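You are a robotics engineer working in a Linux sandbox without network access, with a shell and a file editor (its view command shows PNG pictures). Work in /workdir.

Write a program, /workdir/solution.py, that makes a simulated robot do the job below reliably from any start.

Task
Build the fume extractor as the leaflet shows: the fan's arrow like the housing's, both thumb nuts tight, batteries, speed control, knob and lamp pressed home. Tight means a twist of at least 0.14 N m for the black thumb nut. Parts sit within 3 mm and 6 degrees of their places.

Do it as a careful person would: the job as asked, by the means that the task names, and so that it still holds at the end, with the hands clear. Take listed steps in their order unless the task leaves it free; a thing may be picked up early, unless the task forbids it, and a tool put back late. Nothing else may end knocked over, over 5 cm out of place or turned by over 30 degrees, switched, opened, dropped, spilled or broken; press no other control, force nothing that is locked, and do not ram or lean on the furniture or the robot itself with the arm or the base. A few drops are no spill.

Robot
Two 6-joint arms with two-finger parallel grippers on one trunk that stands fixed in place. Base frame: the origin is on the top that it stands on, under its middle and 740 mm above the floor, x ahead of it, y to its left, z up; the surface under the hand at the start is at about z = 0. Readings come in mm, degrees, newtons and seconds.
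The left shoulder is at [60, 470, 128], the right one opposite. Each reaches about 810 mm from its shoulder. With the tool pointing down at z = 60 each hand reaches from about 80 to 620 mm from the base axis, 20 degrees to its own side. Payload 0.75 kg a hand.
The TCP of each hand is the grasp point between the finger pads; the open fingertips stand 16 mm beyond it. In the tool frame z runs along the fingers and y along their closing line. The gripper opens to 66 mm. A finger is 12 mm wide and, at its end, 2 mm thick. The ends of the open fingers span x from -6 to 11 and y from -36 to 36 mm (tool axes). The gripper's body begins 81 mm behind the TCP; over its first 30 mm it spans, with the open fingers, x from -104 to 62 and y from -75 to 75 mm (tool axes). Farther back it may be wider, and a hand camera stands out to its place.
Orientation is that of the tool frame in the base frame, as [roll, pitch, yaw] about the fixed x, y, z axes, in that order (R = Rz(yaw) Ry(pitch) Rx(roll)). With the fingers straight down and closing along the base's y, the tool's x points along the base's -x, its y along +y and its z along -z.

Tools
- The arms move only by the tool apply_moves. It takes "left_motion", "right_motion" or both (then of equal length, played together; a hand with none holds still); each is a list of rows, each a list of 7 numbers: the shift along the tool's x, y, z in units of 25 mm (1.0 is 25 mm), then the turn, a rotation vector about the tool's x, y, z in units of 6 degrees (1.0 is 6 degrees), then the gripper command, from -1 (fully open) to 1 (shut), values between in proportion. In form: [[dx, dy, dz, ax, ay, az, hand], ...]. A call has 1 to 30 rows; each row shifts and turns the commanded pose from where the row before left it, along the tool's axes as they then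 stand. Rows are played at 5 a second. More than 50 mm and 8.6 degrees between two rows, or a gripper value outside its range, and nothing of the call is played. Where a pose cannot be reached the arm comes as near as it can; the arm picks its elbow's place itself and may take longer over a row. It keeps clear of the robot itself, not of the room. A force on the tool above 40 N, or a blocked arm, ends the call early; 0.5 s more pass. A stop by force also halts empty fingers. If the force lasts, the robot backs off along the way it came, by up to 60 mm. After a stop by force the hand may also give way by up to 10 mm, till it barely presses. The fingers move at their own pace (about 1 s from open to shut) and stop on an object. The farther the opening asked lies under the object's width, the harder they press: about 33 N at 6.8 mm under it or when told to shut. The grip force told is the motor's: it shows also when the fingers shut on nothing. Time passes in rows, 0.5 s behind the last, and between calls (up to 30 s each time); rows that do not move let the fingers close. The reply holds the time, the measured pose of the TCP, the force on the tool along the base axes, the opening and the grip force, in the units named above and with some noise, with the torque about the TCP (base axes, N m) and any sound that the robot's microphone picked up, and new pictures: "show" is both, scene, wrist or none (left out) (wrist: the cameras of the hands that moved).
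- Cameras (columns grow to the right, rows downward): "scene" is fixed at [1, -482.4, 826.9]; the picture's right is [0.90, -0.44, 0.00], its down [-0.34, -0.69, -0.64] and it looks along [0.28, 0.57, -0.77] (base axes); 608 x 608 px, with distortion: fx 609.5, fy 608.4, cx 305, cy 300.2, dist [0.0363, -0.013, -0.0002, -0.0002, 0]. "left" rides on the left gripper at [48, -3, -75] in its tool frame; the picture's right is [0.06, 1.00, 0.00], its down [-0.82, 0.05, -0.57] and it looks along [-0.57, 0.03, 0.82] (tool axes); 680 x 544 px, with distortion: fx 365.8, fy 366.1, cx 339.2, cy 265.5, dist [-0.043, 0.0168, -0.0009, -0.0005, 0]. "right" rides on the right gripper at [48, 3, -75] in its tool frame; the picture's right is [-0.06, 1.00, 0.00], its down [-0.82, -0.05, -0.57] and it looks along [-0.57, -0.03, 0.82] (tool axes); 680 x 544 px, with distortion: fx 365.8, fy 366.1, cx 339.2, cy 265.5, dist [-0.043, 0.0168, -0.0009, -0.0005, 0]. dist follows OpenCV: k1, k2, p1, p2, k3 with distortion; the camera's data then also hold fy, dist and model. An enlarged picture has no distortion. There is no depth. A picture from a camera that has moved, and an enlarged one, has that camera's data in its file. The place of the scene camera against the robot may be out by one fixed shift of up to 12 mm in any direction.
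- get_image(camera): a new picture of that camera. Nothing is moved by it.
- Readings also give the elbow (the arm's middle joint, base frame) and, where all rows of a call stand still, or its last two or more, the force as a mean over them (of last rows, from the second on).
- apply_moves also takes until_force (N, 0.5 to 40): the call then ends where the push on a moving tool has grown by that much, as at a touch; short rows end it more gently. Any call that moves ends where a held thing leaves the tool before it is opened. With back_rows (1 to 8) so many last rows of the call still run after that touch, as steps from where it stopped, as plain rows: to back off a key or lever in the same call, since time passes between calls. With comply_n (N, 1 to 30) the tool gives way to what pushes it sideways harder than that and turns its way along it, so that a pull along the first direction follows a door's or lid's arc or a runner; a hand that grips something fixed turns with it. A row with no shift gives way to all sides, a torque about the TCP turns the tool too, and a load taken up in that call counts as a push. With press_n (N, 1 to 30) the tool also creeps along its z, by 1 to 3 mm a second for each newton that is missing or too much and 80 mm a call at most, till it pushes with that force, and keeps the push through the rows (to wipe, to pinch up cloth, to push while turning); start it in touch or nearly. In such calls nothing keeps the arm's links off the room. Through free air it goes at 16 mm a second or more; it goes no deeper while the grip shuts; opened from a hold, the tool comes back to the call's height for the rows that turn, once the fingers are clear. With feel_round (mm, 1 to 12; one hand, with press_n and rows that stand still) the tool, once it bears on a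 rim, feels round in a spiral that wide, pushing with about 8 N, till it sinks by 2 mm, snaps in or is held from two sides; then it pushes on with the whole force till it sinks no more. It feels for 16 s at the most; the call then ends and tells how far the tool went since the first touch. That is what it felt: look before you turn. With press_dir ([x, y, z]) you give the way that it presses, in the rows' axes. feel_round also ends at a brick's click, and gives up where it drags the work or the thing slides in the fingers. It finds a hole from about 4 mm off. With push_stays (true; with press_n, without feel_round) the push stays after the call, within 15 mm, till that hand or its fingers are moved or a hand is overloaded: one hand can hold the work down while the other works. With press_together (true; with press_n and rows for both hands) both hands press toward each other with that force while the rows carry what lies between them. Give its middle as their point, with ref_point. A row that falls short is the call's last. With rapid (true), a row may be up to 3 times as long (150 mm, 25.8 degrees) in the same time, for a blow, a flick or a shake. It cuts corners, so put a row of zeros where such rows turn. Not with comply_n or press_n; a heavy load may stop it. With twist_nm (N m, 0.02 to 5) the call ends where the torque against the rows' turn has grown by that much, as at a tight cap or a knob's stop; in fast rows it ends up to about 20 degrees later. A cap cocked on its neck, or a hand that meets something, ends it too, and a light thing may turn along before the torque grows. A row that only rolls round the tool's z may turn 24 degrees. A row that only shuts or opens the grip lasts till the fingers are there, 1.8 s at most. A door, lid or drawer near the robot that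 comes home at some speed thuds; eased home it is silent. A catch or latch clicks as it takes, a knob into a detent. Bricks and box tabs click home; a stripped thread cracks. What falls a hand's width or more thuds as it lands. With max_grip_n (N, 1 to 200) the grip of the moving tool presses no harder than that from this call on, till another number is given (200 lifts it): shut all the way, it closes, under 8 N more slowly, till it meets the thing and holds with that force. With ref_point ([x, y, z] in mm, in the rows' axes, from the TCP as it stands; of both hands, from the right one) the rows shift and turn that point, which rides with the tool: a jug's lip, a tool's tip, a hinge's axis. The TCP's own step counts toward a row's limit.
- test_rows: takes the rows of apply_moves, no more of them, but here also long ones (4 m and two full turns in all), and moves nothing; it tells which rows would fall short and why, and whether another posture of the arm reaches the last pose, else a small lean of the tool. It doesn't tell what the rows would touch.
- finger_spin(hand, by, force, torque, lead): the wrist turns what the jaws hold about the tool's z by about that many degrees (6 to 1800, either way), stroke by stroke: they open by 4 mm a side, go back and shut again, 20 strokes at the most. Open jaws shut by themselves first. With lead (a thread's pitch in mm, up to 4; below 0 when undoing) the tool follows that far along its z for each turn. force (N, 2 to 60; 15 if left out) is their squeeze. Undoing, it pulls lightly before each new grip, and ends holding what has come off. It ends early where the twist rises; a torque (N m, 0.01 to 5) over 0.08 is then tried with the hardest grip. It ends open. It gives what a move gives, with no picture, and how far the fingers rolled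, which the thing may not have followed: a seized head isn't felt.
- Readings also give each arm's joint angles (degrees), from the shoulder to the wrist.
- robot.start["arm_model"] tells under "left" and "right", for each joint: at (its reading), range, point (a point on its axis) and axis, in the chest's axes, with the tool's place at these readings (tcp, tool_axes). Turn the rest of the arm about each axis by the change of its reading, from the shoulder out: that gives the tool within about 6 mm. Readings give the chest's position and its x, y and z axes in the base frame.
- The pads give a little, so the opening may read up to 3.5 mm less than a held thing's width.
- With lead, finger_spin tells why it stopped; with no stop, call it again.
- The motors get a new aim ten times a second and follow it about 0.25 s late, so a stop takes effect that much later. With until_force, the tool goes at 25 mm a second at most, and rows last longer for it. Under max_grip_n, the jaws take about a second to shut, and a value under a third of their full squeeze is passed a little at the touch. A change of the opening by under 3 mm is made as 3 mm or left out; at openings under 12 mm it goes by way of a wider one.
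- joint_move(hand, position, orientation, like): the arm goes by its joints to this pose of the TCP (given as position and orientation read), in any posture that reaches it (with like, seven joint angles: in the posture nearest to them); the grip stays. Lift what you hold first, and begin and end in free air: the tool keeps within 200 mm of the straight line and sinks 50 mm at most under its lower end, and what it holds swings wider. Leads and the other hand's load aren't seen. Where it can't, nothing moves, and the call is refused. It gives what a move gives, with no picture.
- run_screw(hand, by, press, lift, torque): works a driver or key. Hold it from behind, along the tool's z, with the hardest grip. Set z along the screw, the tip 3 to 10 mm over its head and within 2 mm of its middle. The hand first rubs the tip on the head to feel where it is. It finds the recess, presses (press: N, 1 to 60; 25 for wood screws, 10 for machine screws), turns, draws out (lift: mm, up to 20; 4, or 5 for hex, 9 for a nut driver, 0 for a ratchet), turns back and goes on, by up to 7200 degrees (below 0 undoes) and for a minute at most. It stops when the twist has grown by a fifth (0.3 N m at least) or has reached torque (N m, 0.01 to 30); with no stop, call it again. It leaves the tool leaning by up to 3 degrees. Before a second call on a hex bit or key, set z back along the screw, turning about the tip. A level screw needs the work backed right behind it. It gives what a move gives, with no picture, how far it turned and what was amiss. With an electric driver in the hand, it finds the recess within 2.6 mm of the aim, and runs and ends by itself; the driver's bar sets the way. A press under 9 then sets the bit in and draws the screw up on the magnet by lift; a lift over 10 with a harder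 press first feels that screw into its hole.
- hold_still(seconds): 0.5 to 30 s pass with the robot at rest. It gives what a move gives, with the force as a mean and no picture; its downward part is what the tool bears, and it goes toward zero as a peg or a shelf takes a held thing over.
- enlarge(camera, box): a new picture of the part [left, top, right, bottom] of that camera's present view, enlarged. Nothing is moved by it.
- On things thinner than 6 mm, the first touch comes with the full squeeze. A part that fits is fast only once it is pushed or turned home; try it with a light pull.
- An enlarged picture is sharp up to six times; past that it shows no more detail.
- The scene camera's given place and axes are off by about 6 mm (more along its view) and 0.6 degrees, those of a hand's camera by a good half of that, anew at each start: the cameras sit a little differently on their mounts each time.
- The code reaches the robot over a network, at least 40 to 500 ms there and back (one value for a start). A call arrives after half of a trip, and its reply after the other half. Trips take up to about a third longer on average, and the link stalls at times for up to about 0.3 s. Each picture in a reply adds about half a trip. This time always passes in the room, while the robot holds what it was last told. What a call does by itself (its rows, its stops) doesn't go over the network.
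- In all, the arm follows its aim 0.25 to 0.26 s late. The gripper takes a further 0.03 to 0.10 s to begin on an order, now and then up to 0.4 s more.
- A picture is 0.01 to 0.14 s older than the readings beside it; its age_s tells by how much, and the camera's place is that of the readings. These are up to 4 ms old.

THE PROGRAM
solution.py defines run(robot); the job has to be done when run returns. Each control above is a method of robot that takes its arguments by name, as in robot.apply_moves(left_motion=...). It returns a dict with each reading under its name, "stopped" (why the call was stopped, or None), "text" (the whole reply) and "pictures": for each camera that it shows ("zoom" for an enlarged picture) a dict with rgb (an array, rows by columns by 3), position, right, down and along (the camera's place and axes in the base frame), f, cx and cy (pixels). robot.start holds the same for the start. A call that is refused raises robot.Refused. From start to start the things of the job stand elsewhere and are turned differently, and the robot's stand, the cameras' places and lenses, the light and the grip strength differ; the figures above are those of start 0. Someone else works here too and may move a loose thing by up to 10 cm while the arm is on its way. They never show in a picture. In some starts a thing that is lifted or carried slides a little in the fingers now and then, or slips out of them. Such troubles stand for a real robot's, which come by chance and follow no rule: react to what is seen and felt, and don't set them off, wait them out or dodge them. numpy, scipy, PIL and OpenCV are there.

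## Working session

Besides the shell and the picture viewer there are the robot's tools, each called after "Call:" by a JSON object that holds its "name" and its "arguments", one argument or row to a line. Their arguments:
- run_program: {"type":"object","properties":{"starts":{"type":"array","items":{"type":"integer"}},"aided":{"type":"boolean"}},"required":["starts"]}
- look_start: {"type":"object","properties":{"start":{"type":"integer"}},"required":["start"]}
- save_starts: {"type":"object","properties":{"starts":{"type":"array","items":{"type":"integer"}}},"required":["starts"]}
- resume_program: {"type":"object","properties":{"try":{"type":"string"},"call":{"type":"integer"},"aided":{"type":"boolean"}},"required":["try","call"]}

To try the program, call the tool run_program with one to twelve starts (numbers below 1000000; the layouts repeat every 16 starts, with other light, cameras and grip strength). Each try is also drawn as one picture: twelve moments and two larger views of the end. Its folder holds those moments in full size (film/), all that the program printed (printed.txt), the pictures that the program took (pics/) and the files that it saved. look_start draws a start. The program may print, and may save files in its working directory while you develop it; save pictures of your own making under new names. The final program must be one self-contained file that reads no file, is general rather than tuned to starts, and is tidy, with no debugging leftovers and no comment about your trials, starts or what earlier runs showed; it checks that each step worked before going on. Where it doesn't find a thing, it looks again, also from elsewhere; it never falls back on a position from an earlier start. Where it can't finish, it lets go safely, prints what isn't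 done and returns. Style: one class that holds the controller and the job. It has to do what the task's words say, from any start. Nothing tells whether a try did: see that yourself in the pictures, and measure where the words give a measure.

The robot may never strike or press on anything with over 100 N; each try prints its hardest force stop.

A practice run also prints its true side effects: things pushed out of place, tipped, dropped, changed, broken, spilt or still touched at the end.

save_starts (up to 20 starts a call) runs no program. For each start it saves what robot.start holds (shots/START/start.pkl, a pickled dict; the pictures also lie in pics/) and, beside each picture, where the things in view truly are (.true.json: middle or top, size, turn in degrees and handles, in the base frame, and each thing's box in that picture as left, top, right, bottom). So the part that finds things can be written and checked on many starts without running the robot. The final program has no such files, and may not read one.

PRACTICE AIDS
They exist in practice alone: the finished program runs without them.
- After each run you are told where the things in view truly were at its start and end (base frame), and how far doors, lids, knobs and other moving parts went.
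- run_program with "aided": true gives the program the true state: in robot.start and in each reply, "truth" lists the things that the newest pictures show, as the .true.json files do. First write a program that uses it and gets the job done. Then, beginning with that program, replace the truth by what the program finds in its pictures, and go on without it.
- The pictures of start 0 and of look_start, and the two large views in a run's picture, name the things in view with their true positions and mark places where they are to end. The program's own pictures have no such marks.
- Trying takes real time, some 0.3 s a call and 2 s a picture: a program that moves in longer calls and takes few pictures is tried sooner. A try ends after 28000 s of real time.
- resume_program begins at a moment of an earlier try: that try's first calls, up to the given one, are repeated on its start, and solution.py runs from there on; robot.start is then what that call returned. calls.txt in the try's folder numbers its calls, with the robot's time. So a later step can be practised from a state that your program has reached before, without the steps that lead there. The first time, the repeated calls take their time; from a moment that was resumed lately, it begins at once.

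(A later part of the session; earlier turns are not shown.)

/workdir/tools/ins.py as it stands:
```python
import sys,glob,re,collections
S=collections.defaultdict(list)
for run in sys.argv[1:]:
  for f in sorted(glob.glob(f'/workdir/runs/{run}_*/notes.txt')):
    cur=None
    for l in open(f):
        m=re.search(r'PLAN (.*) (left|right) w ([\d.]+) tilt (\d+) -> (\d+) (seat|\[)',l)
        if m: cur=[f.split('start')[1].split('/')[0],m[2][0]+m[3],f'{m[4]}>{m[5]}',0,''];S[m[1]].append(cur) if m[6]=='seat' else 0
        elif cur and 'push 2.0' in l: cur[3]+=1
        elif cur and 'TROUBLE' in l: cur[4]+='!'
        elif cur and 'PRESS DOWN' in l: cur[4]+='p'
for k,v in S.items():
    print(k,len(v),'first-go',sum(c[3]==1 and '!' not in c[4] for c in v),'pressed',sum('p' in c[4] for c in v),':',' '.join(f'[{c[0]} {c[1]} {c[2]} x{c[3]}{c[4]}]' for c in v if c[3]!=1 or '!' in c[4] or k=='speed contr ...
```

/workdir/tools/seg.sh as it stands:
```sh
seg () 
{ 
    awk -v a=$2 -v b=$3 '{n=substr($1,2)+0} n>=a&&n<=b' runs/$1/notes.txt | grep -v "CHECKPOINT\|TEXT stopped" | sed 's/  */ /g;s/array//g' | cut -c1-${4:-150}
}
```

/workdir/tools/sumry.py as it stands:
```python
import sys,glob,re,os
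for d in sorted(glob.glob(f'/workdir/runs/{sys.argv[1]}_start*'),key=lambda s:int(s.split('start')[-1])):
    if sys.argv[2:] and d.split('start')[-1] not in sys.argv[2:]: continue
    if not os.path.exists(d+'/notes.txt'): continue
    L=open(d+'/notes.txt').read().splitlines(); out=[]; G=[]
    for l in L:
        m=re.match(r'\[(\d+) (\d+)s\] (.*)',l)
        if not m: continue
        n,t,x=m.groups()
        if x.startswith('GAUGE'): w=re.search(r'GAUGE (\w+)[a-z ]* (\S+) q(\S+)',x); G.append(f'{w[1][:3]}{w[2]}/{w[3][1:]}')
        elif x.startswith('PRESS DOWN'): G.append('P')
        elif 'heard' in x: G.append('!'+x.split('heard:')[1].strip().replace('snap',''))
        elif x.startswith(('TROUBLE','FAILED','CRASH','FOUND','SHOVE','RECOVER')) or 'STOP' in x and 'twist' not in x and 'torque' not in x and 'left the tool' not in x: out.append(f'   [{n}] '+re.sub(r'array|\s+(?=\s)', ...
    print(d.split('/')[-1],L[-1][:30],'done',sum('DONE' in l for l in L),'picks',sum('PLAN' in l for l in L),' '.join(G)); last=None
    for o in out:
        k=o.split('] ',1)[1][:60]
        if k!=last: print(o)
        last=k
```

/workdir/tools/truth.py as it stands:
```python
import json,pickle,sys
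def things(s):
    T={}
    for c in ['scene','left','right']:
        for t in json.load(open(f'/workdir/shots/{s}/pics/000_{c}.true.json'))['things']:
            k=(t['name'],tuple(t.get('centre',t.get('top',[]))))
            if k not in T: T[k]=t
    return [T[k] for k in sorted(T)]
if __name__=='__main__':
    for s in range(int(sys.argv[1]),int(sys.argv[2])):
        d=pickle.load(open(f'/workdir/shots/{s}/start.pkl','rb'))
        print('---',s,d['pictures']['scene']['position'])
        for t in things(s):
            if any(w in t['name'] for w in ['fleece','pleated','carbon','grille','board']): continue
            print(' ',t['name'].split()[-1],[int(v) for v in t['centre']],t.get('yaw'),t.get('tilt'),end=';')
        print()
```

```bash
cd /workdir; mkdir -p keep && rm -rf keep/src020 && cp -r src keep/src020; python3 tools/sumry.py 020; python3 tools/ins.py 020
```

```text
020_start28 [954 2078s] cpu 208 MB 548 done 14 picks 18 fan3.0/.38 P fan0.2/.51 fle-0.7/.87 ple-1.3/.87 car-0.3/.89 gri-0.9/.89 gri-0.3/.82 lid0.2/.78 thu5.1/.87 thu1.6/.88 thu1.3/.86 thu0.2/.81 thu5.5/.80 thu0.4/.86 thu-0.0/.81 bat4.0/.73 P ! bat-0.5/.79 bat3.6/.79 P ! bat-2.3/.79 spe2.7/.87 P ! spe0.1/.87 lam2.3/.67 P ! lam1.0/.71 ! kno0.4/.74
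   [63] TROUBLE in stand_up Lost('the fan did not stand up') ['stand_up', 'tip_up']
   [63] RECOVER fan (([-130.4, 142.3, 47.7]), ([ 0. , -0.01, -1. ]))
   [71] FOUND fan (([-181.3, 140.4, 12.6]), ([ 0.09, -1. , 0. ]))
   [96] TROUBLE in advance Lost("the fan's arrow can't be seen") ['advance', 'read_arrow']
   [99] RECOVER fan (([-129.5, 140.5, 47.4]), ([-0.01, -1. , -0.01]))
   [119] FOUND fan (([-129.3, 140.7, 47.1]), ([-0., -0., 1.]))
   [458] TROUBLE in advance Trouble('the thumb nut is not tight') ['advance', 'tighten']
020_start29 [686 1652s] cpu 154 MB 494 done 14 picks 18 fan-0.6/.44 fle-0.8/.78 ple-1.5/.79 car1.2/.79 gri-0.7/.78 gri-0.2/.71 lid0.7/.70 thu3.7/.80 thu-0.1/.69 thu5.2/.81 thu-0.5/.77 ! bat-1.3/.60 ! bat0.2/.81 spe1.4/.85 P ! spe0.7/.77 ! lam1.2/.70 ! kno-0.0/.81
   [643] TROUBLE in pick Lost('the knob is not where it was') ['pick', 'sight_part']
   [646] RECOVER knob (([ 134.8, -120. , 16. ]), ([ 0., -0., 1.]))
   [654] FOUND knob (([123.3, -42.9, 16. ]), ([-0., 0., 1.]))
020_start30 [794 2041s] cpu 163 MB 534 done 14 picks 17 fan0.1/.51 fle-0.6/.83 ple0.9/.75 car-0.1/.87 gri0.6/.84 gri0.5/.75 lid0.5/.72 thu4.1/.87 thu0.8/.84 thu5.0/.77 thu0.2/.80 bat3.2/.65 P ! bat-0.1/.71 bat4.4/.85 P bat4.3/.80 P ! bat0.3/.84 spe2.0/.77 P ! spe0.6/.77 ! lam1.1/.74 kno2.2/.80 P kno2.0/.85 P ! kno0.3/.88
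020_start31 [770 1729s] cpu 188 MB 523 done 14 picks 18 fan2.0/.34 P fan-0.3/.63 fle-0.4/.82 ple-1.0/.79 car0.3/.82 gri0.5/.86 gri0.5/.55 lid0.2/.73 thu4.3/.86 thu-0.7/.83 thu4.7/.82 thu0.1/.90 bat3.5/.83 P ! bat0.4/.62 bat4.4/.86 P bat4.2/.87 P ! bat0.3/.81 spe1.5/.87 P ! spe0.2/.88 lam2.0/.70 P ! lam0.3/.72 kno1.4/.76 P ! kno0.0/.90
   [43] RECOVER grille None
   [48] FOUND grille (([ 60. , 355.1, 58.4]), ([-0., -0., 1.]))
   [241] TROUBLE in pick Lost('the thumb nut is not where it was') ['pick', 'sight_part']
   [241] RECOVER thumb nut (([ 40.8, -320. , 14.1]), ([ 0., -0., 1.]))
   [249] FOUND thumb nut (([ -31. , -303.5, 14.1]), ([-0., 0., 1.]))
020_start39 [823 1916s] cpu 188 MB 486 done 14 picks 20 fan-0.2/.52 fle-0.8/.91 ple-1.2/.85 car-0.2/.88 gri-1.6/.92 gri-0.7/.84 lid0.4/.79 thu4.7/.85 thu0.4/.82 thu4.2/.81 thu0.3/.86 ! bat-1.5/.81 bat4.4/.81 P ! / stopped in row 6 (left hand): the force on the tool passed its limit at 40 N (the readings are from after the stop); the commanded pose is now the measured one bat-0.3/.88 spe1.8/.86 P ! spe1.1/.84 ! lam0.9/.70 ! kno0.9/.72
   [38] SHOVE battery (([ 86.4, -43.4, 18. ]), ([ 0.3 , 0.95, -0. ]))
   [51] SHOVED True
   [51] SHOVE battery (([ 90.6, -40.4, 18. ]), ([ 0.3 , 0.95, -0. ]))
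   [63] SHOVED True
   [63] SHOVE battery (([ 91.1, -41.1, 18. ]), ([ 0.29, 0.96, -0. ]))
   [76] SHOVED True
   [76] SHOVE battery (([ 93.2, -36. , 18. ]), ([0.26, 0.96, 0. ]))
   [88] SHOVED True
   [88] SHOVE battery (([ 94.1, -37.2, 18. ]), ([0.25, 0.97, 0. ]))
   [100] SHOVED True
   [663]  STOP apply_moves stopped in row 6 (left hand): the force on the tool passed its limit at 40 N (the readings are from after the stop); the commanded pose is now the measu
   [727] TROUBLE in pick Lost('the lamp is not where it was') ['pick', 'sight_part']
   [727] RECOVER lamp (([-119.5, -252.3, 16.2]), ([ 0.92, -0.38, 0.07]))
   [735] FOUND lamp (([ -44.5, -305.9, 16.2]), ([ 0.14, -0.99, 0.07]))
020_start40 [747 1662s] cpu 160 MB 537 done 14 picks 18 fan3.2/.36 P fan-0.5/.58 fle-0.5/.84 ple-1.4/.84 car-0.2/.89 gri-0.7/.82 gri-0.9/.85 lid0.5/.77 thu4.3/.83 thu-0.1/.81 thu4.6/.84 thu-0.2/.88 ! bat-1.1/.74 ! bat-0.6/.75 spe1.6/.84 P ! spe1.7/.81 ! lam0.6/.67 kno1.1/.85 P ! kno1.1/.81
   [38] RECOVER grille None
   [54] FOUND grille (([ 60. , 354.6, 60.1]), ([-0.01, 0. , 1. ]))
fan 6 first-go 4 pressed 3 : [28 r25 4>4 x3p] [39 l25 7>7 x2]
fleece filter 6 first-go 6 pressed 0 : 
pleated filter 6 first-go 6 pressed 0 : 
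carbon filter 6 first-go 6 pressed 0 : 
grille 12 first-go 12 pressed 0 : 
lid 6 first-go 6 pressed 0 : 
thumb nut 13 first-go 8 pressed 0 : [28 r21.4 11>11 x1!] [28 r21.4 1>0 x1!] [30 r21.4 3>3 x2] [31 r21.4 3>3 x0!] [39 r21.4 11>11 x2]
battery 12 first-go 12 pressed 7 : 
speed control 6 first-go 5 pressed 6 : [28 r6 4>4 x1p] [29 r6 4>4 x1p] [30 r30 52>37 x1p] [31 r30 45>45 x2p] [39 l6 4>4 x1p] [40 r30 48>42 x1p]
lamp 7 first-go 5 pressed 2 : [39 r18.0 41>45 x0!] [39 r18.0 45>41 x2]
knob 7 first-go 4 pressed 3 : [28 r19.5 4>4 x3] [29 r19.5 4>4 x0!] [39 r19.5 4>4 x3]
```

View /workdir/runs/020_start28/film.png

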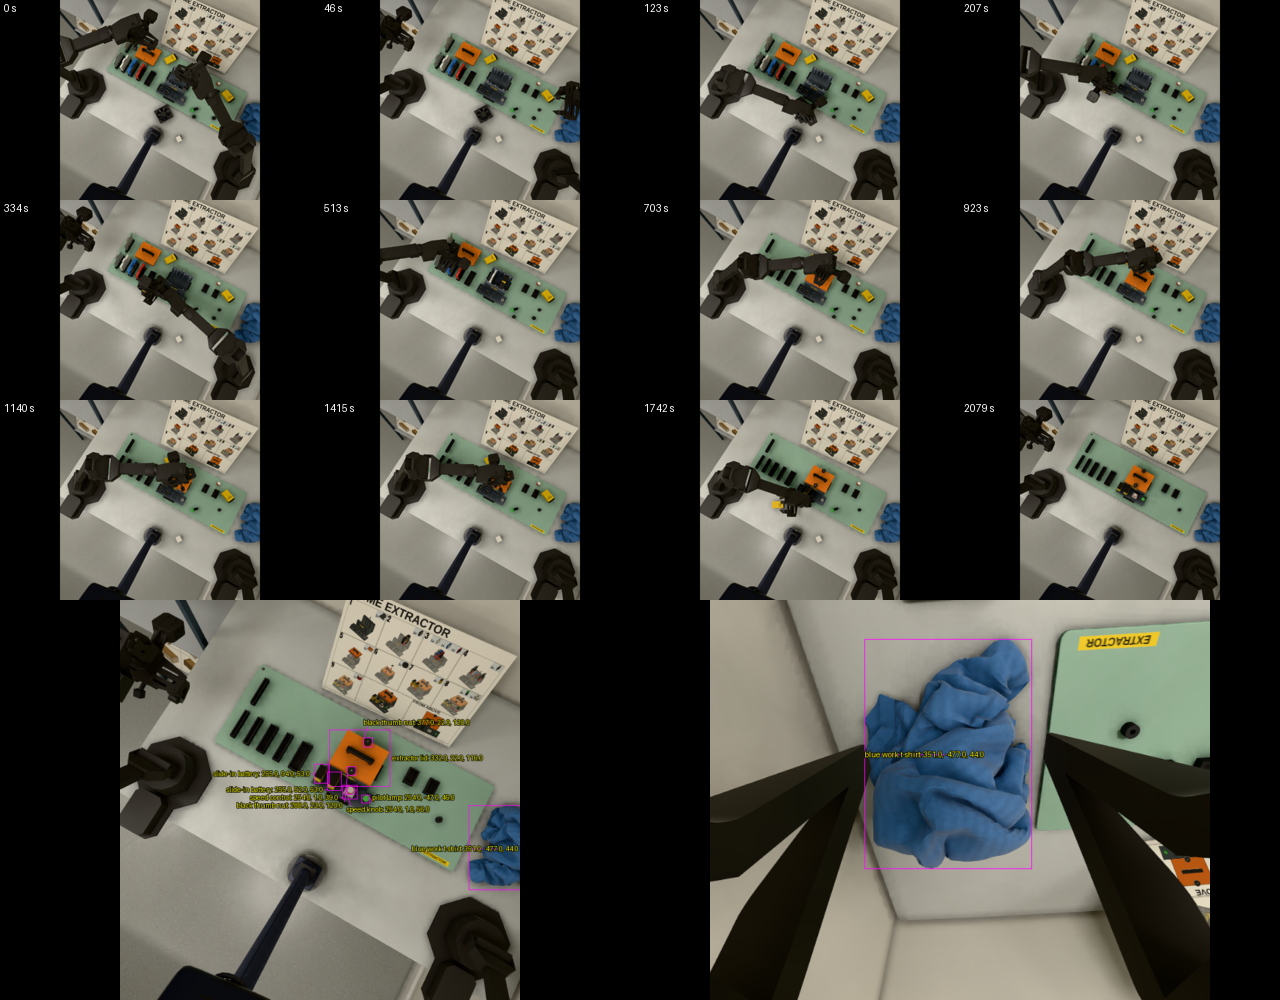

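```bash
cd /workdir && . tools/seg.sh; seg 020_start39 38 125 170 | grep -v " look " | head -48
```

```text
[38 93s] at hint fleece filter
[38 93s] at hint pleated filter
[38 93s] at hint carbon filter
[38 93s] at hint grille
[38 93s] at hint grille
[38 93s] have fan (([-185.8, 176.3, 12.6]), ([ 0.09, -1. , 0. ]))
[38 93s] have fleece filter (([-54.8, 309.9, 58.7]), ([-0., 0., 1.]))
[38 93s] have pleated filter (([-55. , 261.8, 58.4]), ([-0. , 0.01, 1. ]))
[38 93s] have carbon filter (([-55. , 210.3, 58.4]), ([-0.01, -0. , 1. ]))
[38 93s] have grille (([-55.1, 355.2, 58.6]), ([ 0., -0., 1.]))
[38 93s] have grille (([ 60.1, 355. , 58.6]), ([-0., 0., 1.]))
[38 93s] have lid (([ 69.8, 235. , 30. ]), ([-0., -0., 1.]))
[38 93s] have thumb nut (([-207.3, -183.2, 6.1]), ([-0., 0., 1.]))
[38 93s] have thumb nut (([-107.1, -307. , 14.1]), ([-0., -0., 1.]))
[38 93s] have battery (([ 86.4, -43.4, 18. ]), ([ 0.3 , 0.95, -0. ]))
[38 93s] have battery (([ 2.2, -335.3, 18. ]), ([ 0.22, -0.97, 0. ]))
[38 93s] have speed control (([ -51. , -191.3, 21. ]), ([ 1. , -0.03, 0. ]))
[38 93s] have lamp (([-119.5, -252.3, 16.2]), ([ 0.92, -0.38, 0.07]))
[38 93s] have knob (([ 73.7, -123. , 16. ]), ([-0., -0., 1.]))
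[38 93s] SHOVE battery (([ 86.4, -43.4, 18. ]), ([ 0.3 , 0.95, -0. ]))
[38 93s] SLIDE right 25.036161549123065 tilt 9 to [114.61 -33.13 18. ]
[44 134s] push 3.0 miss [-0.14 0.4 1.37 -0.02 -0.27 -0.18] F [-0.5, -2.7, 7.3]
[45 136s] followed 6 [-8.11 5.88 1.28 0.29 -0.07 0.73] [-16.5, -16.3, 7.2]
[51 147s] EXAMINE battery True (([ 90.6, -40.4, 18. ]), ([ 0.3 , 0.95, -0. ]))
[51 147s] SHOVED True
[51 147s] SHOVE battery (([ 90.6, -40.4, 18. ]), ([ 0.3 , 0.95, -0. ]))
[51 147s] SLIDE right 24.806759108837895 tilt 9 to [113.63 -59.7 18. ]
[56 162s] push 3.0 miss [-0.51 -1.11 0.36 -0.11 0.13 0.26] F [-8.4, -12.0, 7.4]
[57 164s] followed 6 [-3.54 7.46 1.52 1.59 -0.65 0.98] [7.3, 13.4, 7.1]
[63 175s] EXAMINE battery True (([ 91.1, -41.1, 18. ]), ([ 0.29, 0.96, -0. ]))
[63 175s] SHOVED True
[63 175s] SHOVE battery (([ 91.1, -41.1, 18. ]), ([ 0.29, 0.96, -0. ]))
[63 175s] SLIDE right 24.101777253896117 tilt 18 to [ 96.34 -11.54 18. ]
[68 187s] push 3.0 miss [0.91 0.11 3.06 0.49 0.01 0.19] F [4.9, 3.0, 14.6]
[69 189s] followed 6 [ 5.98 -3.98 2.79 0.46 -0.01 -0.72] [-8.2, -12.1, 7.6]
[76 201s] EXAMINE battery True (([ 93.2, -36. , 18. ]), ([0.26, 0.96, 0. ]))
[76 201s] SHOVED True
[76 201s] SHOVE battery (([ 93.2, -36. , 18. ]), ([0.26, 0.96, 0. ]))
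[76 201s] SLIDE right 22.284489178760964 tilt 9 to [108.23 -61.96 18. ]
[81 215s] push 3.0 miss [-0.81 0.35 1.27 0.14 0.21 -0.12] F [6.6, 7.7, 11.8]
[82 218s] followed 6 [-6.03 11.15 2. 1.85 -1.14 0.79] [4.4, 8.2, 8.5]
[88 229s] EXAMINE battery True (([ 94.1, -37.2, 18. ]), ([0.25, 0.97, 0. ]))
[88 229s] SHOVED True
[88 229s] SHOVE battery (([ 94.1, -37.2, 18. ]), ([0.25, 0.97, 0. ]))
[88 229s] SLIDE right 22.418846981862416 tilt 18 to [109.11 -11.22 18. ]
[93 243s] push 3.0 miss [ 0.38 1.07 2.2 0.29 -0.12 -0.04] F [4.9, 4.8, 11.5]
[94 245s] followed 6 [ 4.18 -2.14 2.21 0.5 -0.2 -0.62] [-12.2, -15.9, 6.7]
[100 256s] EXAMINE battery True (([ 97.6, -31.4, 18. ]), ([ 0.25, 0.97, -0. ]))
```

```bash
cd /workdir && . tools/seg.sh; seg 020_start28 38 122 170 | grep -v " look \| have " | head -40; seg 020_start28 395 560 150 | grep  "stroke\|GAUGE\|TROUBLE" | sed 's/F \[.*\] w/w/' | head -50
```

```text
[40 113s] EXAMINE thumb nut True (([-128.1, -171.9, 13.5]), ([-0.02, -0. , 1. ]))
[40 113s] STAND UP (([-198.2, -15. , 12.6]), ([ 0.85, -0.53, -0. ]))
[40 113s] SLIDE left 50.0 tilt 0 to [-184. 150. 12.61]
[44 128s] push 3.0 miss [-0.1 -0.08 0.43 -0.24 -0.02 -0.24] F [2.3, -7.7, 11.2]
[45 134s] followed 26 [ 0.32 -7.04 1.37 -1.82 -0.48 -0.35] [1.8, -8.8, 8.2]
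[51 143s] EXAMINE fan True (([-184. , 142.3, 12.6]), ([ 1. , -0.01, 0. ]))
[51 143s] STAND UP (([-184. , 142.3, 12.6]), ([ 1. , -0.01, 0. ]))
[55 157s] settle from [ 0.02 0.54 -0.2 0.16 -0.26 -0.22] to [ 0.02 0.54 -0.2 0.16 -0.26 -0.22]
[57 164s] followed 23 [-7.19 -1.08 1.76 0.12 0.45 -0.7 ] [-7.4, 8.7, 17.0]
[63 174s] EXAMINE fan False (([-130.4, 142.3, 47.7]), ([ 0. , -0.01, -1. ]))
[63 174s] TROUBLE in stand_up Lost('the fan did not stand up') ['stand_up', 'tip_up']
[63 174s] BACK OFF
[63 174s] RECOVER fan (([-130.4, 142.3, 47.7]), ([ 0. , -0.01, -1. ]))
[71 192s] EXAMINE fan True (([-181.3, 140.4, 12.6]), ([ 0.09, -1. , 0. ]))
[71 192s] FOUND fan (([-181.3, 140.4, 12.6]), ([ 0.09, -1. , 0. ]))
[71 192s] STAND UP (([-181.3, 140.4, 12.6]), ([ 0.09, -1. , 0. ]))
[74 200s] settle from [-0.49 0.23 0.13 -0.14 0.27 -0.04] to [-0.49 0.23 0.13 -0.14 0.27 -0.04]
[76 207s] followed 23 [-10.12 -0.83 1.56 0.42 1.07 -0.93] [-7.0, 8.3, 19.7]
[82 217s] EXAMINE fan True (([-129.5, 140.5, 47.4]), ([-0.01, -1. , -0.01]))
[96 250s] TROUBLE in advance Lost("the fan's arrow can't be seen") ['advance', 'read_arrow']
[96 250s] BACK OFF
[98 252s] opening 74.0 66.0 moved [0. 0. 0. 0. 0. 0.]
[99 254s] RECOVER fan (([-129.5, 140.5, 47.4]), ([-0.01, -1. , -0.01]))
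[107 272s] EXAMINE fan False (([-129. , 140.4, 46.2]), ([-0., 0., 1.]))
[111 280s] EXAMINE fan False (([-129.6, 140.6, 48. ]), ([-0., -0., 1.]))
[119 305s] EXAMINE fan True (([-129.3, 140.7, 47.1]), ([-0., -0., 1.]))
[119 305s] FOUND fan (([-129.3, 140.7, 47.1]), ([-0., -0., 1.]))
[396 828s] stroke to 108.0 False got 108.0 off [ 1.62 0.88 -2.06] T [0.09, 0.0, 0.14] w 20.0 26.9
[398 836s] stroke to -108.0 False got -107.4 off [ 0.04 -0.28 0.21] T [0.11, -0.02, -0.11] w 38.1 0.1
[401 848s] stroke to 108.0 False got 107.9 off [ 1.25 0.8 -1.16] T [0.21, 0.02, 0.13] w 20.0 27.1
[403 858s] stroke to -108.0 False got -107.5 off [-0.93 1.92 0.3 ] T [-0.04, -0.13, -0.16] w 38.1 0.1
[410 871s] stroke to 108.0 False got 107.9 off [ 1.06 0.76 -0.45] T [0.02, -0.08, 0.18] w 20.2 27.3
[412 880s] stroke to -108.0 False got -107.3 off [ 0.96 -0.83 0.31] T [0.07, 0.03, -0.13] w 38.3 0.1
[416 894s] stroke to 108.0 False got 107.7 off [ 2.34 1.12 -1.09] T [0.14, 0.16, 0.16] w 20.2 27.5
[418 905s] stroke to -108.0 False got -107.4 off [ 2.09 -0.59 0.11] T [0.03, 0.16, -0.15] w 38.3 0.2
[422 916s] stroke to 108.0 False got 107.8 off [ 1.63 0.94 -0.36] T [0.23, 0.01, 0.14] w 20.2 27.4
[424 923s] stroke to -108.0 False got -107.4 off [ 0.46 -1.23 0.21] T [0.1, -0.01, -0.11] w 38.3 0.1
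[431 936s] stroke to 108.0 False got 107.7 off [ 2.7 1.15 -1.78] T [0.01, -0.09, 0.15] w 20.2 27.1
[433 947s] stroke to -108.0 False got -107.5 off [-0.2 -0.72 0.4 ] T [-0.06, -0.11, -0.14] w 38.3 0.0
[436 958s] stroke to 108.0 False got 107.8 off [ 2.16 1.15 -1.05] T [-0.13, -0.03, 0.17] w 20.2 27.3
[438 967s] stroke to -108.0 False got -107.5 off [ 0.97 -1.08 -0.09] T [0.09, -0.03, -0.13] w 38.3 0.1
[442 977s] stroke to 108.0 False got 107.7 off [ 0.64 0.74 -1.06] T [0.02, 0.06, 0.18] w 20.2 26.8
[444 985s] stroke to -108.0 False got -107.7 off [ 0.38 -0.98 0.31] T [0.09, -0.01, -0.13] w 38.3 0.0
[447 989s] stroke to 108.0 True got -81.8 off [-0.09 -0.07 0.3 ] T [0.01, 0.03, -0.34] w 20.2 27.3
[450 994s] stroke to -108.0 False got -107.3 off [-0.66 -0.29 -0.38] T [0.13, -0.01, -0.11] w 38.3 0.0
[453 997s] stroke to -78.0 True got -105.0 off [ 0.32 -0.44 -0.79] T [0.07, -0.01, -0.3] w 20.9 26.5
[458 1005s] GAUGE thumb nut 1.6 q0.88 [ 0.11 0.27 1.58 -0.05 0.09 -0.01]
[458 1005s] TROUBLE in advance Trouble('the thumb nut is not tight') ['advance', 'tighten']
[460 1008s] GAUGE thumb nut 1.3 q0.86 [ 0.04 0.31 1.3 -0.12 0.09 -0. ]
[467 1028s] stroke to 108.0 False got 107.2 off [ 1.74 0.76 -3.09] T [0.23, -0.07, 0.42] w 20.2 27.0
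[469 1040s] stroke to -108.0 False got -107.5 off [ 0.85 -0.21 0.55] T [-0.04, -0.11, -0.12] w 38.3 0.1
[472 1044s] stroke to 108.0 True got -105.4 off [ 0.34 -0.11 0.76] T [-0.11, -0.14, -0.16] w 20.5 26.8
[475 1048s] stroke to -108.0 False got -107.4 off [ 0.25 0.34 -0.54] T [0.0, 0.07, -0.17] w 38.5 0.0
[478 1054s] stroke to -78.0 False got -77.8 off [-0.58 -0.05 -1.61] T [-0.03, 0.07, 0.19] w 20.2 27.2
[480 1059s] stroke to -108.0 False got -107.7 off [-0.62 0.11 -0.94] T [0.0, 0.13, -0.13] w 38.3 0.0
[483 1062s] stroke to 108.0 True got -103.2 off [ 0.41 0.26 -1.35] T [-0.02, -0.14, -0.22] w 20.7 26.4
[486 1066s] stroke to -108.0 False got -107.4 off [ 0.77 0.18 -0.34] T [0.04, 0.11, -0.13] w 37.6 0.2
[489 1070s] stroke to -78.0 True got -106.2 off [ 0.38 0.57 -1.12] T [-0.07, -0.18, -0.19] w 20.5 26.9
[498 1087s] GAUGE thumb nut 0.2 q0.81 [ 0.18 0.36 0.2 0.01 -0.1 -0. ]
[524 1132s] GAUGE thumb nut 5.5 q0.80 [-0.19 -0.32 5.46 -0.08 -0.35 -0.01]
[533 1158s] stroke to 108.0 False got 107.4 off [-1.13 0.03 -1.17] T [0.14, 0.1, 0.15] w 20.2 26.8
[535 1170s] stroke to -108.0 False got -107.5 off [ 0.44 -1.01 0.81] T [-0.16, 0.0, -0.12] w 38.3 0.0
[539 1179s] stroke to 108.0 False got 107.5 off [-0.04 -0.09 -0.69] T [0.26, 0.1, 0.16] w 20.2 27.0
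[541 1191s] stroke to -108.0 False got -107.6 off [1.62 0.26 0.52] T [0.01, 0.08, -0.14] w 38.3 0.1
[548 1208s] stroke to 108.0 False got 107.8 off [-0.43 -0.01 -0.37] T [-0.15, 0.08, 0.16] w 20.2 26.7
[550 1221s] stroke to -108.0 False got -107.5 off [ 0.43 -0.87 1.12] T [-0.05, 0.04, -0.15] w 38.3 0.1
[554 1234s] stroke to 108.0 False got 107.8 off [-1.22 -0.28 -0.98] T [0.16, 0.13, 0.14] w 20.2 27.1
[556 1245s] stroke to -108.0 False got -107.6 off [ 2.06 -0.04 0.82] T [0.03, 0.12, -0.16] w 38.3 0.0
[560 1258s] stroke to 108.0 False got 107.8 off [-0.76 0. -1.94] T [-0.1, -0.08, 0.14] w 20.2 27.0
```

```bash
cd /workdir && wc -l src/*.py && ls runs | tail -30
```

```text
    80 src/10_maths.py
   129 src/20_solids.py
   214 src/30_models.py
   225 src/40_vision.py
   273 src/45_finding.py
   140 src/50_arm.py
    49 src/55_room.py
   240 src/60_motion.py
   153 src/70_looking.py
    88 src/75_inventory.py
   103 src/80_planning.py
   131 src/85_handling.py
    92 src/86_sliding.py
   153 src/87_fitting.py
   135 src/90_job.py
     4 src/99_end.py
  2209 total
015_start15
015_start2
015_start3
015_start4
015_start6
015_start8
016_start0
016_start11
016_start14
016_start3
016_start4
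017_start1
017_start10
017_start2
017_start4
017_start6
017_start9
018_start16
018_start19
018_start21
018_start23
018_start24
018_start27
019_start23
020_start28
020_start29
020_start30
020_start31
020_start39
020_start40
```

```bash
cd /workdir && cat src/86_sliding.py src/87_fitting.py
```

```text
    # ------------------------------------------------------------ moving things that can't be grasped

    def slide_plan(self, part, goal, maps):
        """How two fingertips on top of a part can slide it to a pose, if nothing is in its way."""
        kind = part.kind
        middle = carry(part.pose, kind.middle)
        step = difference(goal, part.pose, middle)
        stages = [nudged(np.eye(4), step * share, middle) for share in np.linspace(0, 1, 16)]
        outline = carry(part.pose, kind.form.points)
        floor = max(outline[:, 2].min(), BOARD.top) + 2
        if heights_at(maps, 0, np.array([carry(stage, outline) for stage in stages[2:]])).max() > floor:
            return None
        opening = np.clip(min(np.ptp(outline @ spin[:3, 0]) for spin in spins(15)) - 16, 0, 50)
        tools = touches((*middle[:2], outline[:, 2].max()))
        plan = self.easiest(np.array(stages)[None, ::3] @ tools[:, None], opening, maps)
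        return plan and Record(**vars(plan), opening=opening, goal=goal)

    def slide(self, part, plan):
        arm = plan.arm
        arm.opening = plan.opening
        self.approach(arm, plan.tools[0], 18 * Z)
        self.look(arm)
        self.glide(arm, shifted(plan.tools[0], 4 * Z), 6.0)
        self.push(arm, plan.tools[0], 3.0, rows=1, speed=3.0)
        self.follow(arm, paced(self.joints_for(arm, plan.tools), 7.0, 3.0), still=2, learn=False, press_n=5.0,
                    press_dir=(-plan.tools[0][2, :3]).tolist())
        part.pose = plan.goal
        self.lift(arm, 25.0)
        if not self.examine(part):
            raise Lost(f"the {part.kind.name} did not slide as meant", part)

    def tip_plan(self, y, maps):
        """How the fingertips can tip a flat fan up over the board's near edge, at some place along it."""
        edge, touch = np.array([BOARD.x0, y, BOARD.top]), np.array([-80.0, 0, 16.5 - BOARD.top])
        if heights_at(maps, 2, edge + np.array([(x, v, 0) for x in range(-80, 30, 5) for v in range(-40, 41, 5)])
                      ).max() > BOARD.top:
            return None
        angles = np.linspace(0, 95, 20)
        tips = edge + np.array([turn(Y * angle) @ touch for angle in angles])
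        paths = [[pose(tip, turn(Y * (angle / 4 - 18)) @ turn(180 * X)) @ pose(-TIP - 5.5 * X)
                  for tip, angle in zip(tips, angles)]]
        plan = self.easiest(np.array(paths), 40.0, maps)
        return plan and Record(**vars(plan), edge=edge, pushes=unit(edge - tips))

    def tip_up(self, part, plan):
        arm = plan.arm
        arm.opening = 40.0
        behind = carry(part.pose, part.kind.form.corners)[:, 0].min() - (BOARD.x0 - 80) - 7
        start = shifted(plan.tools[0], X * behind)
        self.approach(arm, start, 25 * Z)
        self.look(arm)
        self.glide(arm, start, 7.0)
        self.settle(arm, start, within=1.2, tries=3)
        self.glide(arm, plan.tools[0], 4.0, learn=False)
        rows = np.r_[0, 0, 0, np.arange(len(plan.tools))]
        forces = plan.pushes[rows] * np.minimum(4 + 3 * np.arange(len(rows)), 13)[:, None]
        self.follow(arm, self.joints_for(arm, plan.tools[rows]), still=2, press=np.c_[forces, 0 * forces])
        self.relax(arm)
        part.pose = nudged(shifted(part.pose, -X * (behind + 7)), np.r_[0, 0, 0, 90 * Y], plan.edge)
        self.lift(arm, 25.0)
        if not self.examine(part):
            raise Lost("the fan did not stand up", part)

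    def stand_up(self, part):
        """A fan that lies flat is too wide for the fingers: it is slid to the board's edge and tipped up over it."""
        maps, middle = self.maps(part), carry(part.pose, part.kind.middle)
        askew = (np.arctan2(part.pose[1, 0], part.pose[0, 0]) / RAD + 45) % 90 - 45
        plan = self.tip_plan(middle[1], maps)
        if plan and abs(askew) < 9 and -62 < middle[0] - BOARD.x0 < -36:
            return self.tip_up(part, plan)
        for y in sorted(np.arange(-330.0, 331, 10), key=lambda y: abs(y - middle[1])):
            goal = set_down(part.kind, turned(-askew * Z) @ part.pose, np.array([BOARD.x0 - 49, y]))
            plan = all(self.tip_plan(y + off, maps) for off in (-12, 12)) and self.slide_plan(part, goal, maps)
            if plan:
                return self.slide(part, plan)
        raise Trouble("the fan lies flat where it can't be stood up")

    def shove(self, part, seats=()):
        """Slides a part to a place nearby where it is easily grasped, even with some seats filled; tells whether
        there was a way to."""
        kind, middle, lie = part.kind, carry(part.pose, part.kind.middle), levelled(part.kind, part.pose)
        now, later = self.maps(part), self.maps(part, seats)
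        for distance, heading in itertools.product((30, 50, 75, 105, 140), self.random.permutation(spins(20))):
            goal = set_down(kind, lie, middle + distance * heading[:3, 0])
            outline = carry(goal, kind.form.points)
            if (heights_at(later, 2, outline).max() < outline[:, 2].min() + 1 and goal[2, 3] < lie[2, 3] + 1
                    and np.ptp(ground_level(outline)) == 0 and self.within_grasp(kind, goal, later)):
                plan = self.slide_plan(part, goal, now)
                if plan:
                    self.slide(part, plan)
                    return True
        return False

    # ------------------------------------------------------------ fitting
    # Seats are given in the housing's frame here, since each look may find the housing shifted.

    def height_over(self, arm, seat):
        return (self.tool(arm) @ arm.held.in_hand)[2, 3] - seat[2, 3]

    def line_up(self, arm, seat, learn=True):
        """Brings the held part to a pose as exactly as the arm can."""
        held = arm.held
        self.glide(arm, self.housing @ seat @ inverse(held.in_hand), 8.0, learn=learn)
        self.sight_load(arm)
        place = nearest_twin(held.part.kind, self.housing @ seat, self.tool(arm) @ held.in_hand)
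        self.settle(arm, place @ inverse(held.in_hand), place[:3, 3], within=0.55, tries=6)

    def enter(self, arm, seat, tries=9):
        """Lowers the held part into the guides of its seat; where it meets a rim, it tries again beside."""
        held, kind = arm.held, arm.held.part.kind
        for attempt in range(tries):
            above = shifted(seat, Z * (kind.entry + 3) + spiral(attempt))
            self.line_up(arm, above, learn=attempt == 0)
            self.push(arm, self.housing @ shifted(above, -10 * Z) @ inverse(held.in_hand), 2.0, rows=1, speed=3.0)
            if kind.round:
                self.sight_load(arm)
            if self.height_over(arm, seat) < kind.entry - (4.5 if kind is NUT else 3):
                return
        raise Trouble(f"the {kind.name} does not go into its seat")

    def lower(self, arm, seat):
        """Lowers the held part along its guides, a little at a time so that a jam builds up no great force."""
        jams = 0
        while jams < 3:
            wanted = max(self.height_over(arm, seat) - 15, -1)
            self.push(arm, self.housing @ shifted(seat, Z * wanted) @ inverse(arm.held.in_hand), 4.0, rows=1, speed=10.0)
            if self.height_over(arm, seat) > wanted + 8:
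                jams += 1
                self.line_up(arm, shifted(seat, Z * (self.height_over(arm, seat) + 4)), learn=False)
            elif wanted < 0:
                return
        raise Trouble(f"the {arm.held.part.kind.name} jams on the way into its seat")

    def press(self, arm, force, rows=10):
        """Presses straight down with a force."""
        self.regain_aim(arm)
        down = -self.tool(arm)[2, :3]
        return self.send(arm, np.tile(arm.aim, (rows, 1)), press_n=force, press_dir=down.tolist())

    def insert(self, arm, seat):
        """Puts the held part into its seat and lets go of it."""
        kind = arm.held.part.kind
        seat = inverse(self.housing) @ self.bring(arm, seat, kind.entry + 16)
        self.heard.clear()
        self.enter(arm, seat)
        if kind is not NUT:
            self.lower(arm, seat)
        if kind in PUSH_FITS and not self.snapped():
            self.press(arm, 14.0)
        self.relax(arm)
        self.release(arm)

    def snapped(self):
        return any("snap" in sound for sound in self.heard)

    def gauge(self, part, step, views):
        """Measures from the side how high a part stands over its seat."""
        kind, views = part.kind, list(views)
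        for attempt in range(6):
            if attempt or not views:
                views.append(self.look_at(carry(self.seat(step), kind.form.high * Z), views, part,
                                          distance=(150, 230), slant=(22, 48)))
            seat, others = nearest_twin(kind, self.seat(step), part.pose), self.bodies(part)
            heights = {0, 4, 8, round(np.clip(part.pose[2, 3] - seat[2, 3], 0, None) / 4) * 4}
            results = [judged(views[-3:], kind, shifted(seat, Z * height), others, [0.5, 0.5, 3, 1, 1, 1])
                       for height in heights]
            best = max((result for result in results if result.pose[2, 3] > seat[2, 3] - 2.5),
                       key=lambda result: result.belief, default=Record(belief=0.0))
            if best.belief > (0.33 if kind is FAN else 0.5) and best.information[2, 2] > 22:
                part.pose = best.pose
                return best.pose[2, 3] - seat[2, 3]
            if attempt > 1 and best.belief < 0.3:
                break
        raise Lost(f"the {kind.name} is not in its seat", part)

    def press_down(self, part, force):
        """Presses on top of a part with the fingertips, which straddle the speed control's shaft."""
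        top, opening = (26.0, 15.0) if part.kind is CONTROL else (part.kind.form.high[2], 0.0)
        touch = part.pose[:3, 3] + top * Z
        plan = self.easiest(touches(touch)[:, None], opening, self.maps(part))
        if not plan:
            raise Trouble(f"there is no room to press the {part.kind.name}")
        arm, tool = plan.arm, plan.tools[0]
        arm.opening = opening
        self.approach(arm, tool, 22 * Z)
        self.look(arm)
        self.glide(arm, shifted(tool, 4 * Z), 7.0)
        self.settle(arm, shifted(tool, 4 * Z), touch, within=1.0, tries=3)
        self.push(arm, shifted(tool, -Z), 5.0, rows=2, speed=3.0)
        self.press(arm, force)
        self.lift(arm, 25.0)

    def press_home(self, part, step, height):
        """Presses on a part till it is down in its seat, where a push fit is heard to snap in."""
        snaps = part.kind in PUSH_FITS
        for _ in range(3):
            if height < 2 and (self.snapped() or not snaps):
                return
            self.press_down(part, 30.0 if snaps else 10.0)
            height = self.gauge(part, step, [])
        if height > (2 if self.snapped() or not snaps else 0.8):
            raise Trouble(f"the {part.kind.name} does not go home")

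    def stroke(self, arm, axis, end, pace=8.3, **options):
        """Rolls the hand about a nut's axis, which passes through the middle of the pads; tells whether it met a twist."""
        start = turn_vector(inverse(axis) @ self.tool(arm))[2]
        angles = np.linspace(start, end, 2 + int(abs(end - start) / pace))[1:]
        path = self.joints_for(arm, np.array([axis @ turned(Z * angle) @ pose(-NUT_GRIP) for angle in angles]))
        return self.follow(arm, path, learn=False, **options)["stopped"] is not None

    def tighten(self, part, step):
        """Turns a nut down its stud stroke by stroke, till a fresh grip finds it tight from the start."""
        upright = pose((0, 0, 5.0), turn(180 * Y))
        tools = np.array([[self.seat(step) @ upright @ spin @ pose(-NUT_GRIP)] for spin in spins(30)])
        plan = self.easiest(tools, 36.0, self.maps(part))
        if not plan:
            raise Trouble("there is no room to turn the thumb nut")
        arm, grip, stopped, tight = plan.arm, TURNING_GRIP, False, False
        upright = upright @ turned(-Z * self.joints_for(arm, self.seat(step) @ upright @ pose(-NUT_GRIP))[5])
        first = upright @ turned(-STROKE * Z) @ pose(-NUT_GRIP)
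        arm.opening = 38.0
        self.approach(arm, self.seat(step) @ first, 24 * Z)
        self.look(arm)
        axis, tool = self.seat(step) @ upright, self.seat(step) @ first
        self.settle(arm, shifted(tool, 18 * Z), within=1.2, tries=3)
        self.glide(arm, tool, 6.0)
        for _ in range(16):
            if self.settle(arm, tool, axis[:3, 3], within=1.1, tries=4) > 3.5:
                raise Trouble("the fingers do not get to the thumb nut")
            self.set_opening(arm, 0, max_grip_n=grip)
            if abs(arm.width - 20.5) > 2.5:
                raise Lost("the thumb nut is not on its stud", part)
            bearing = np.tile(np.r_[-3 * Z, 0, 0, 0], (30, 1))
            if stopped:
                stopped = tight = self.stroke(arm, axis, 30 - STROKE, 2.0, press=bearing, twist_nm=TWIST + 0.03)
                grip += 4
            else:
                stopped = self.stroke(arm, axis, STROKE, press=bearing, twist_nm=TWIST)
            self.set_opening(arm, 38.0, max_grip_n=200)
            if tight or self.stroke(arm, axis, -STROKE, twist_nm=TWIST):
                break
            arm.aim = None
        self.lift(arm, 30.0)
        if not tight or self.gauge(part, step, []) > 1.5:
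            raise Trouble("the thumb nut is not tight")
```

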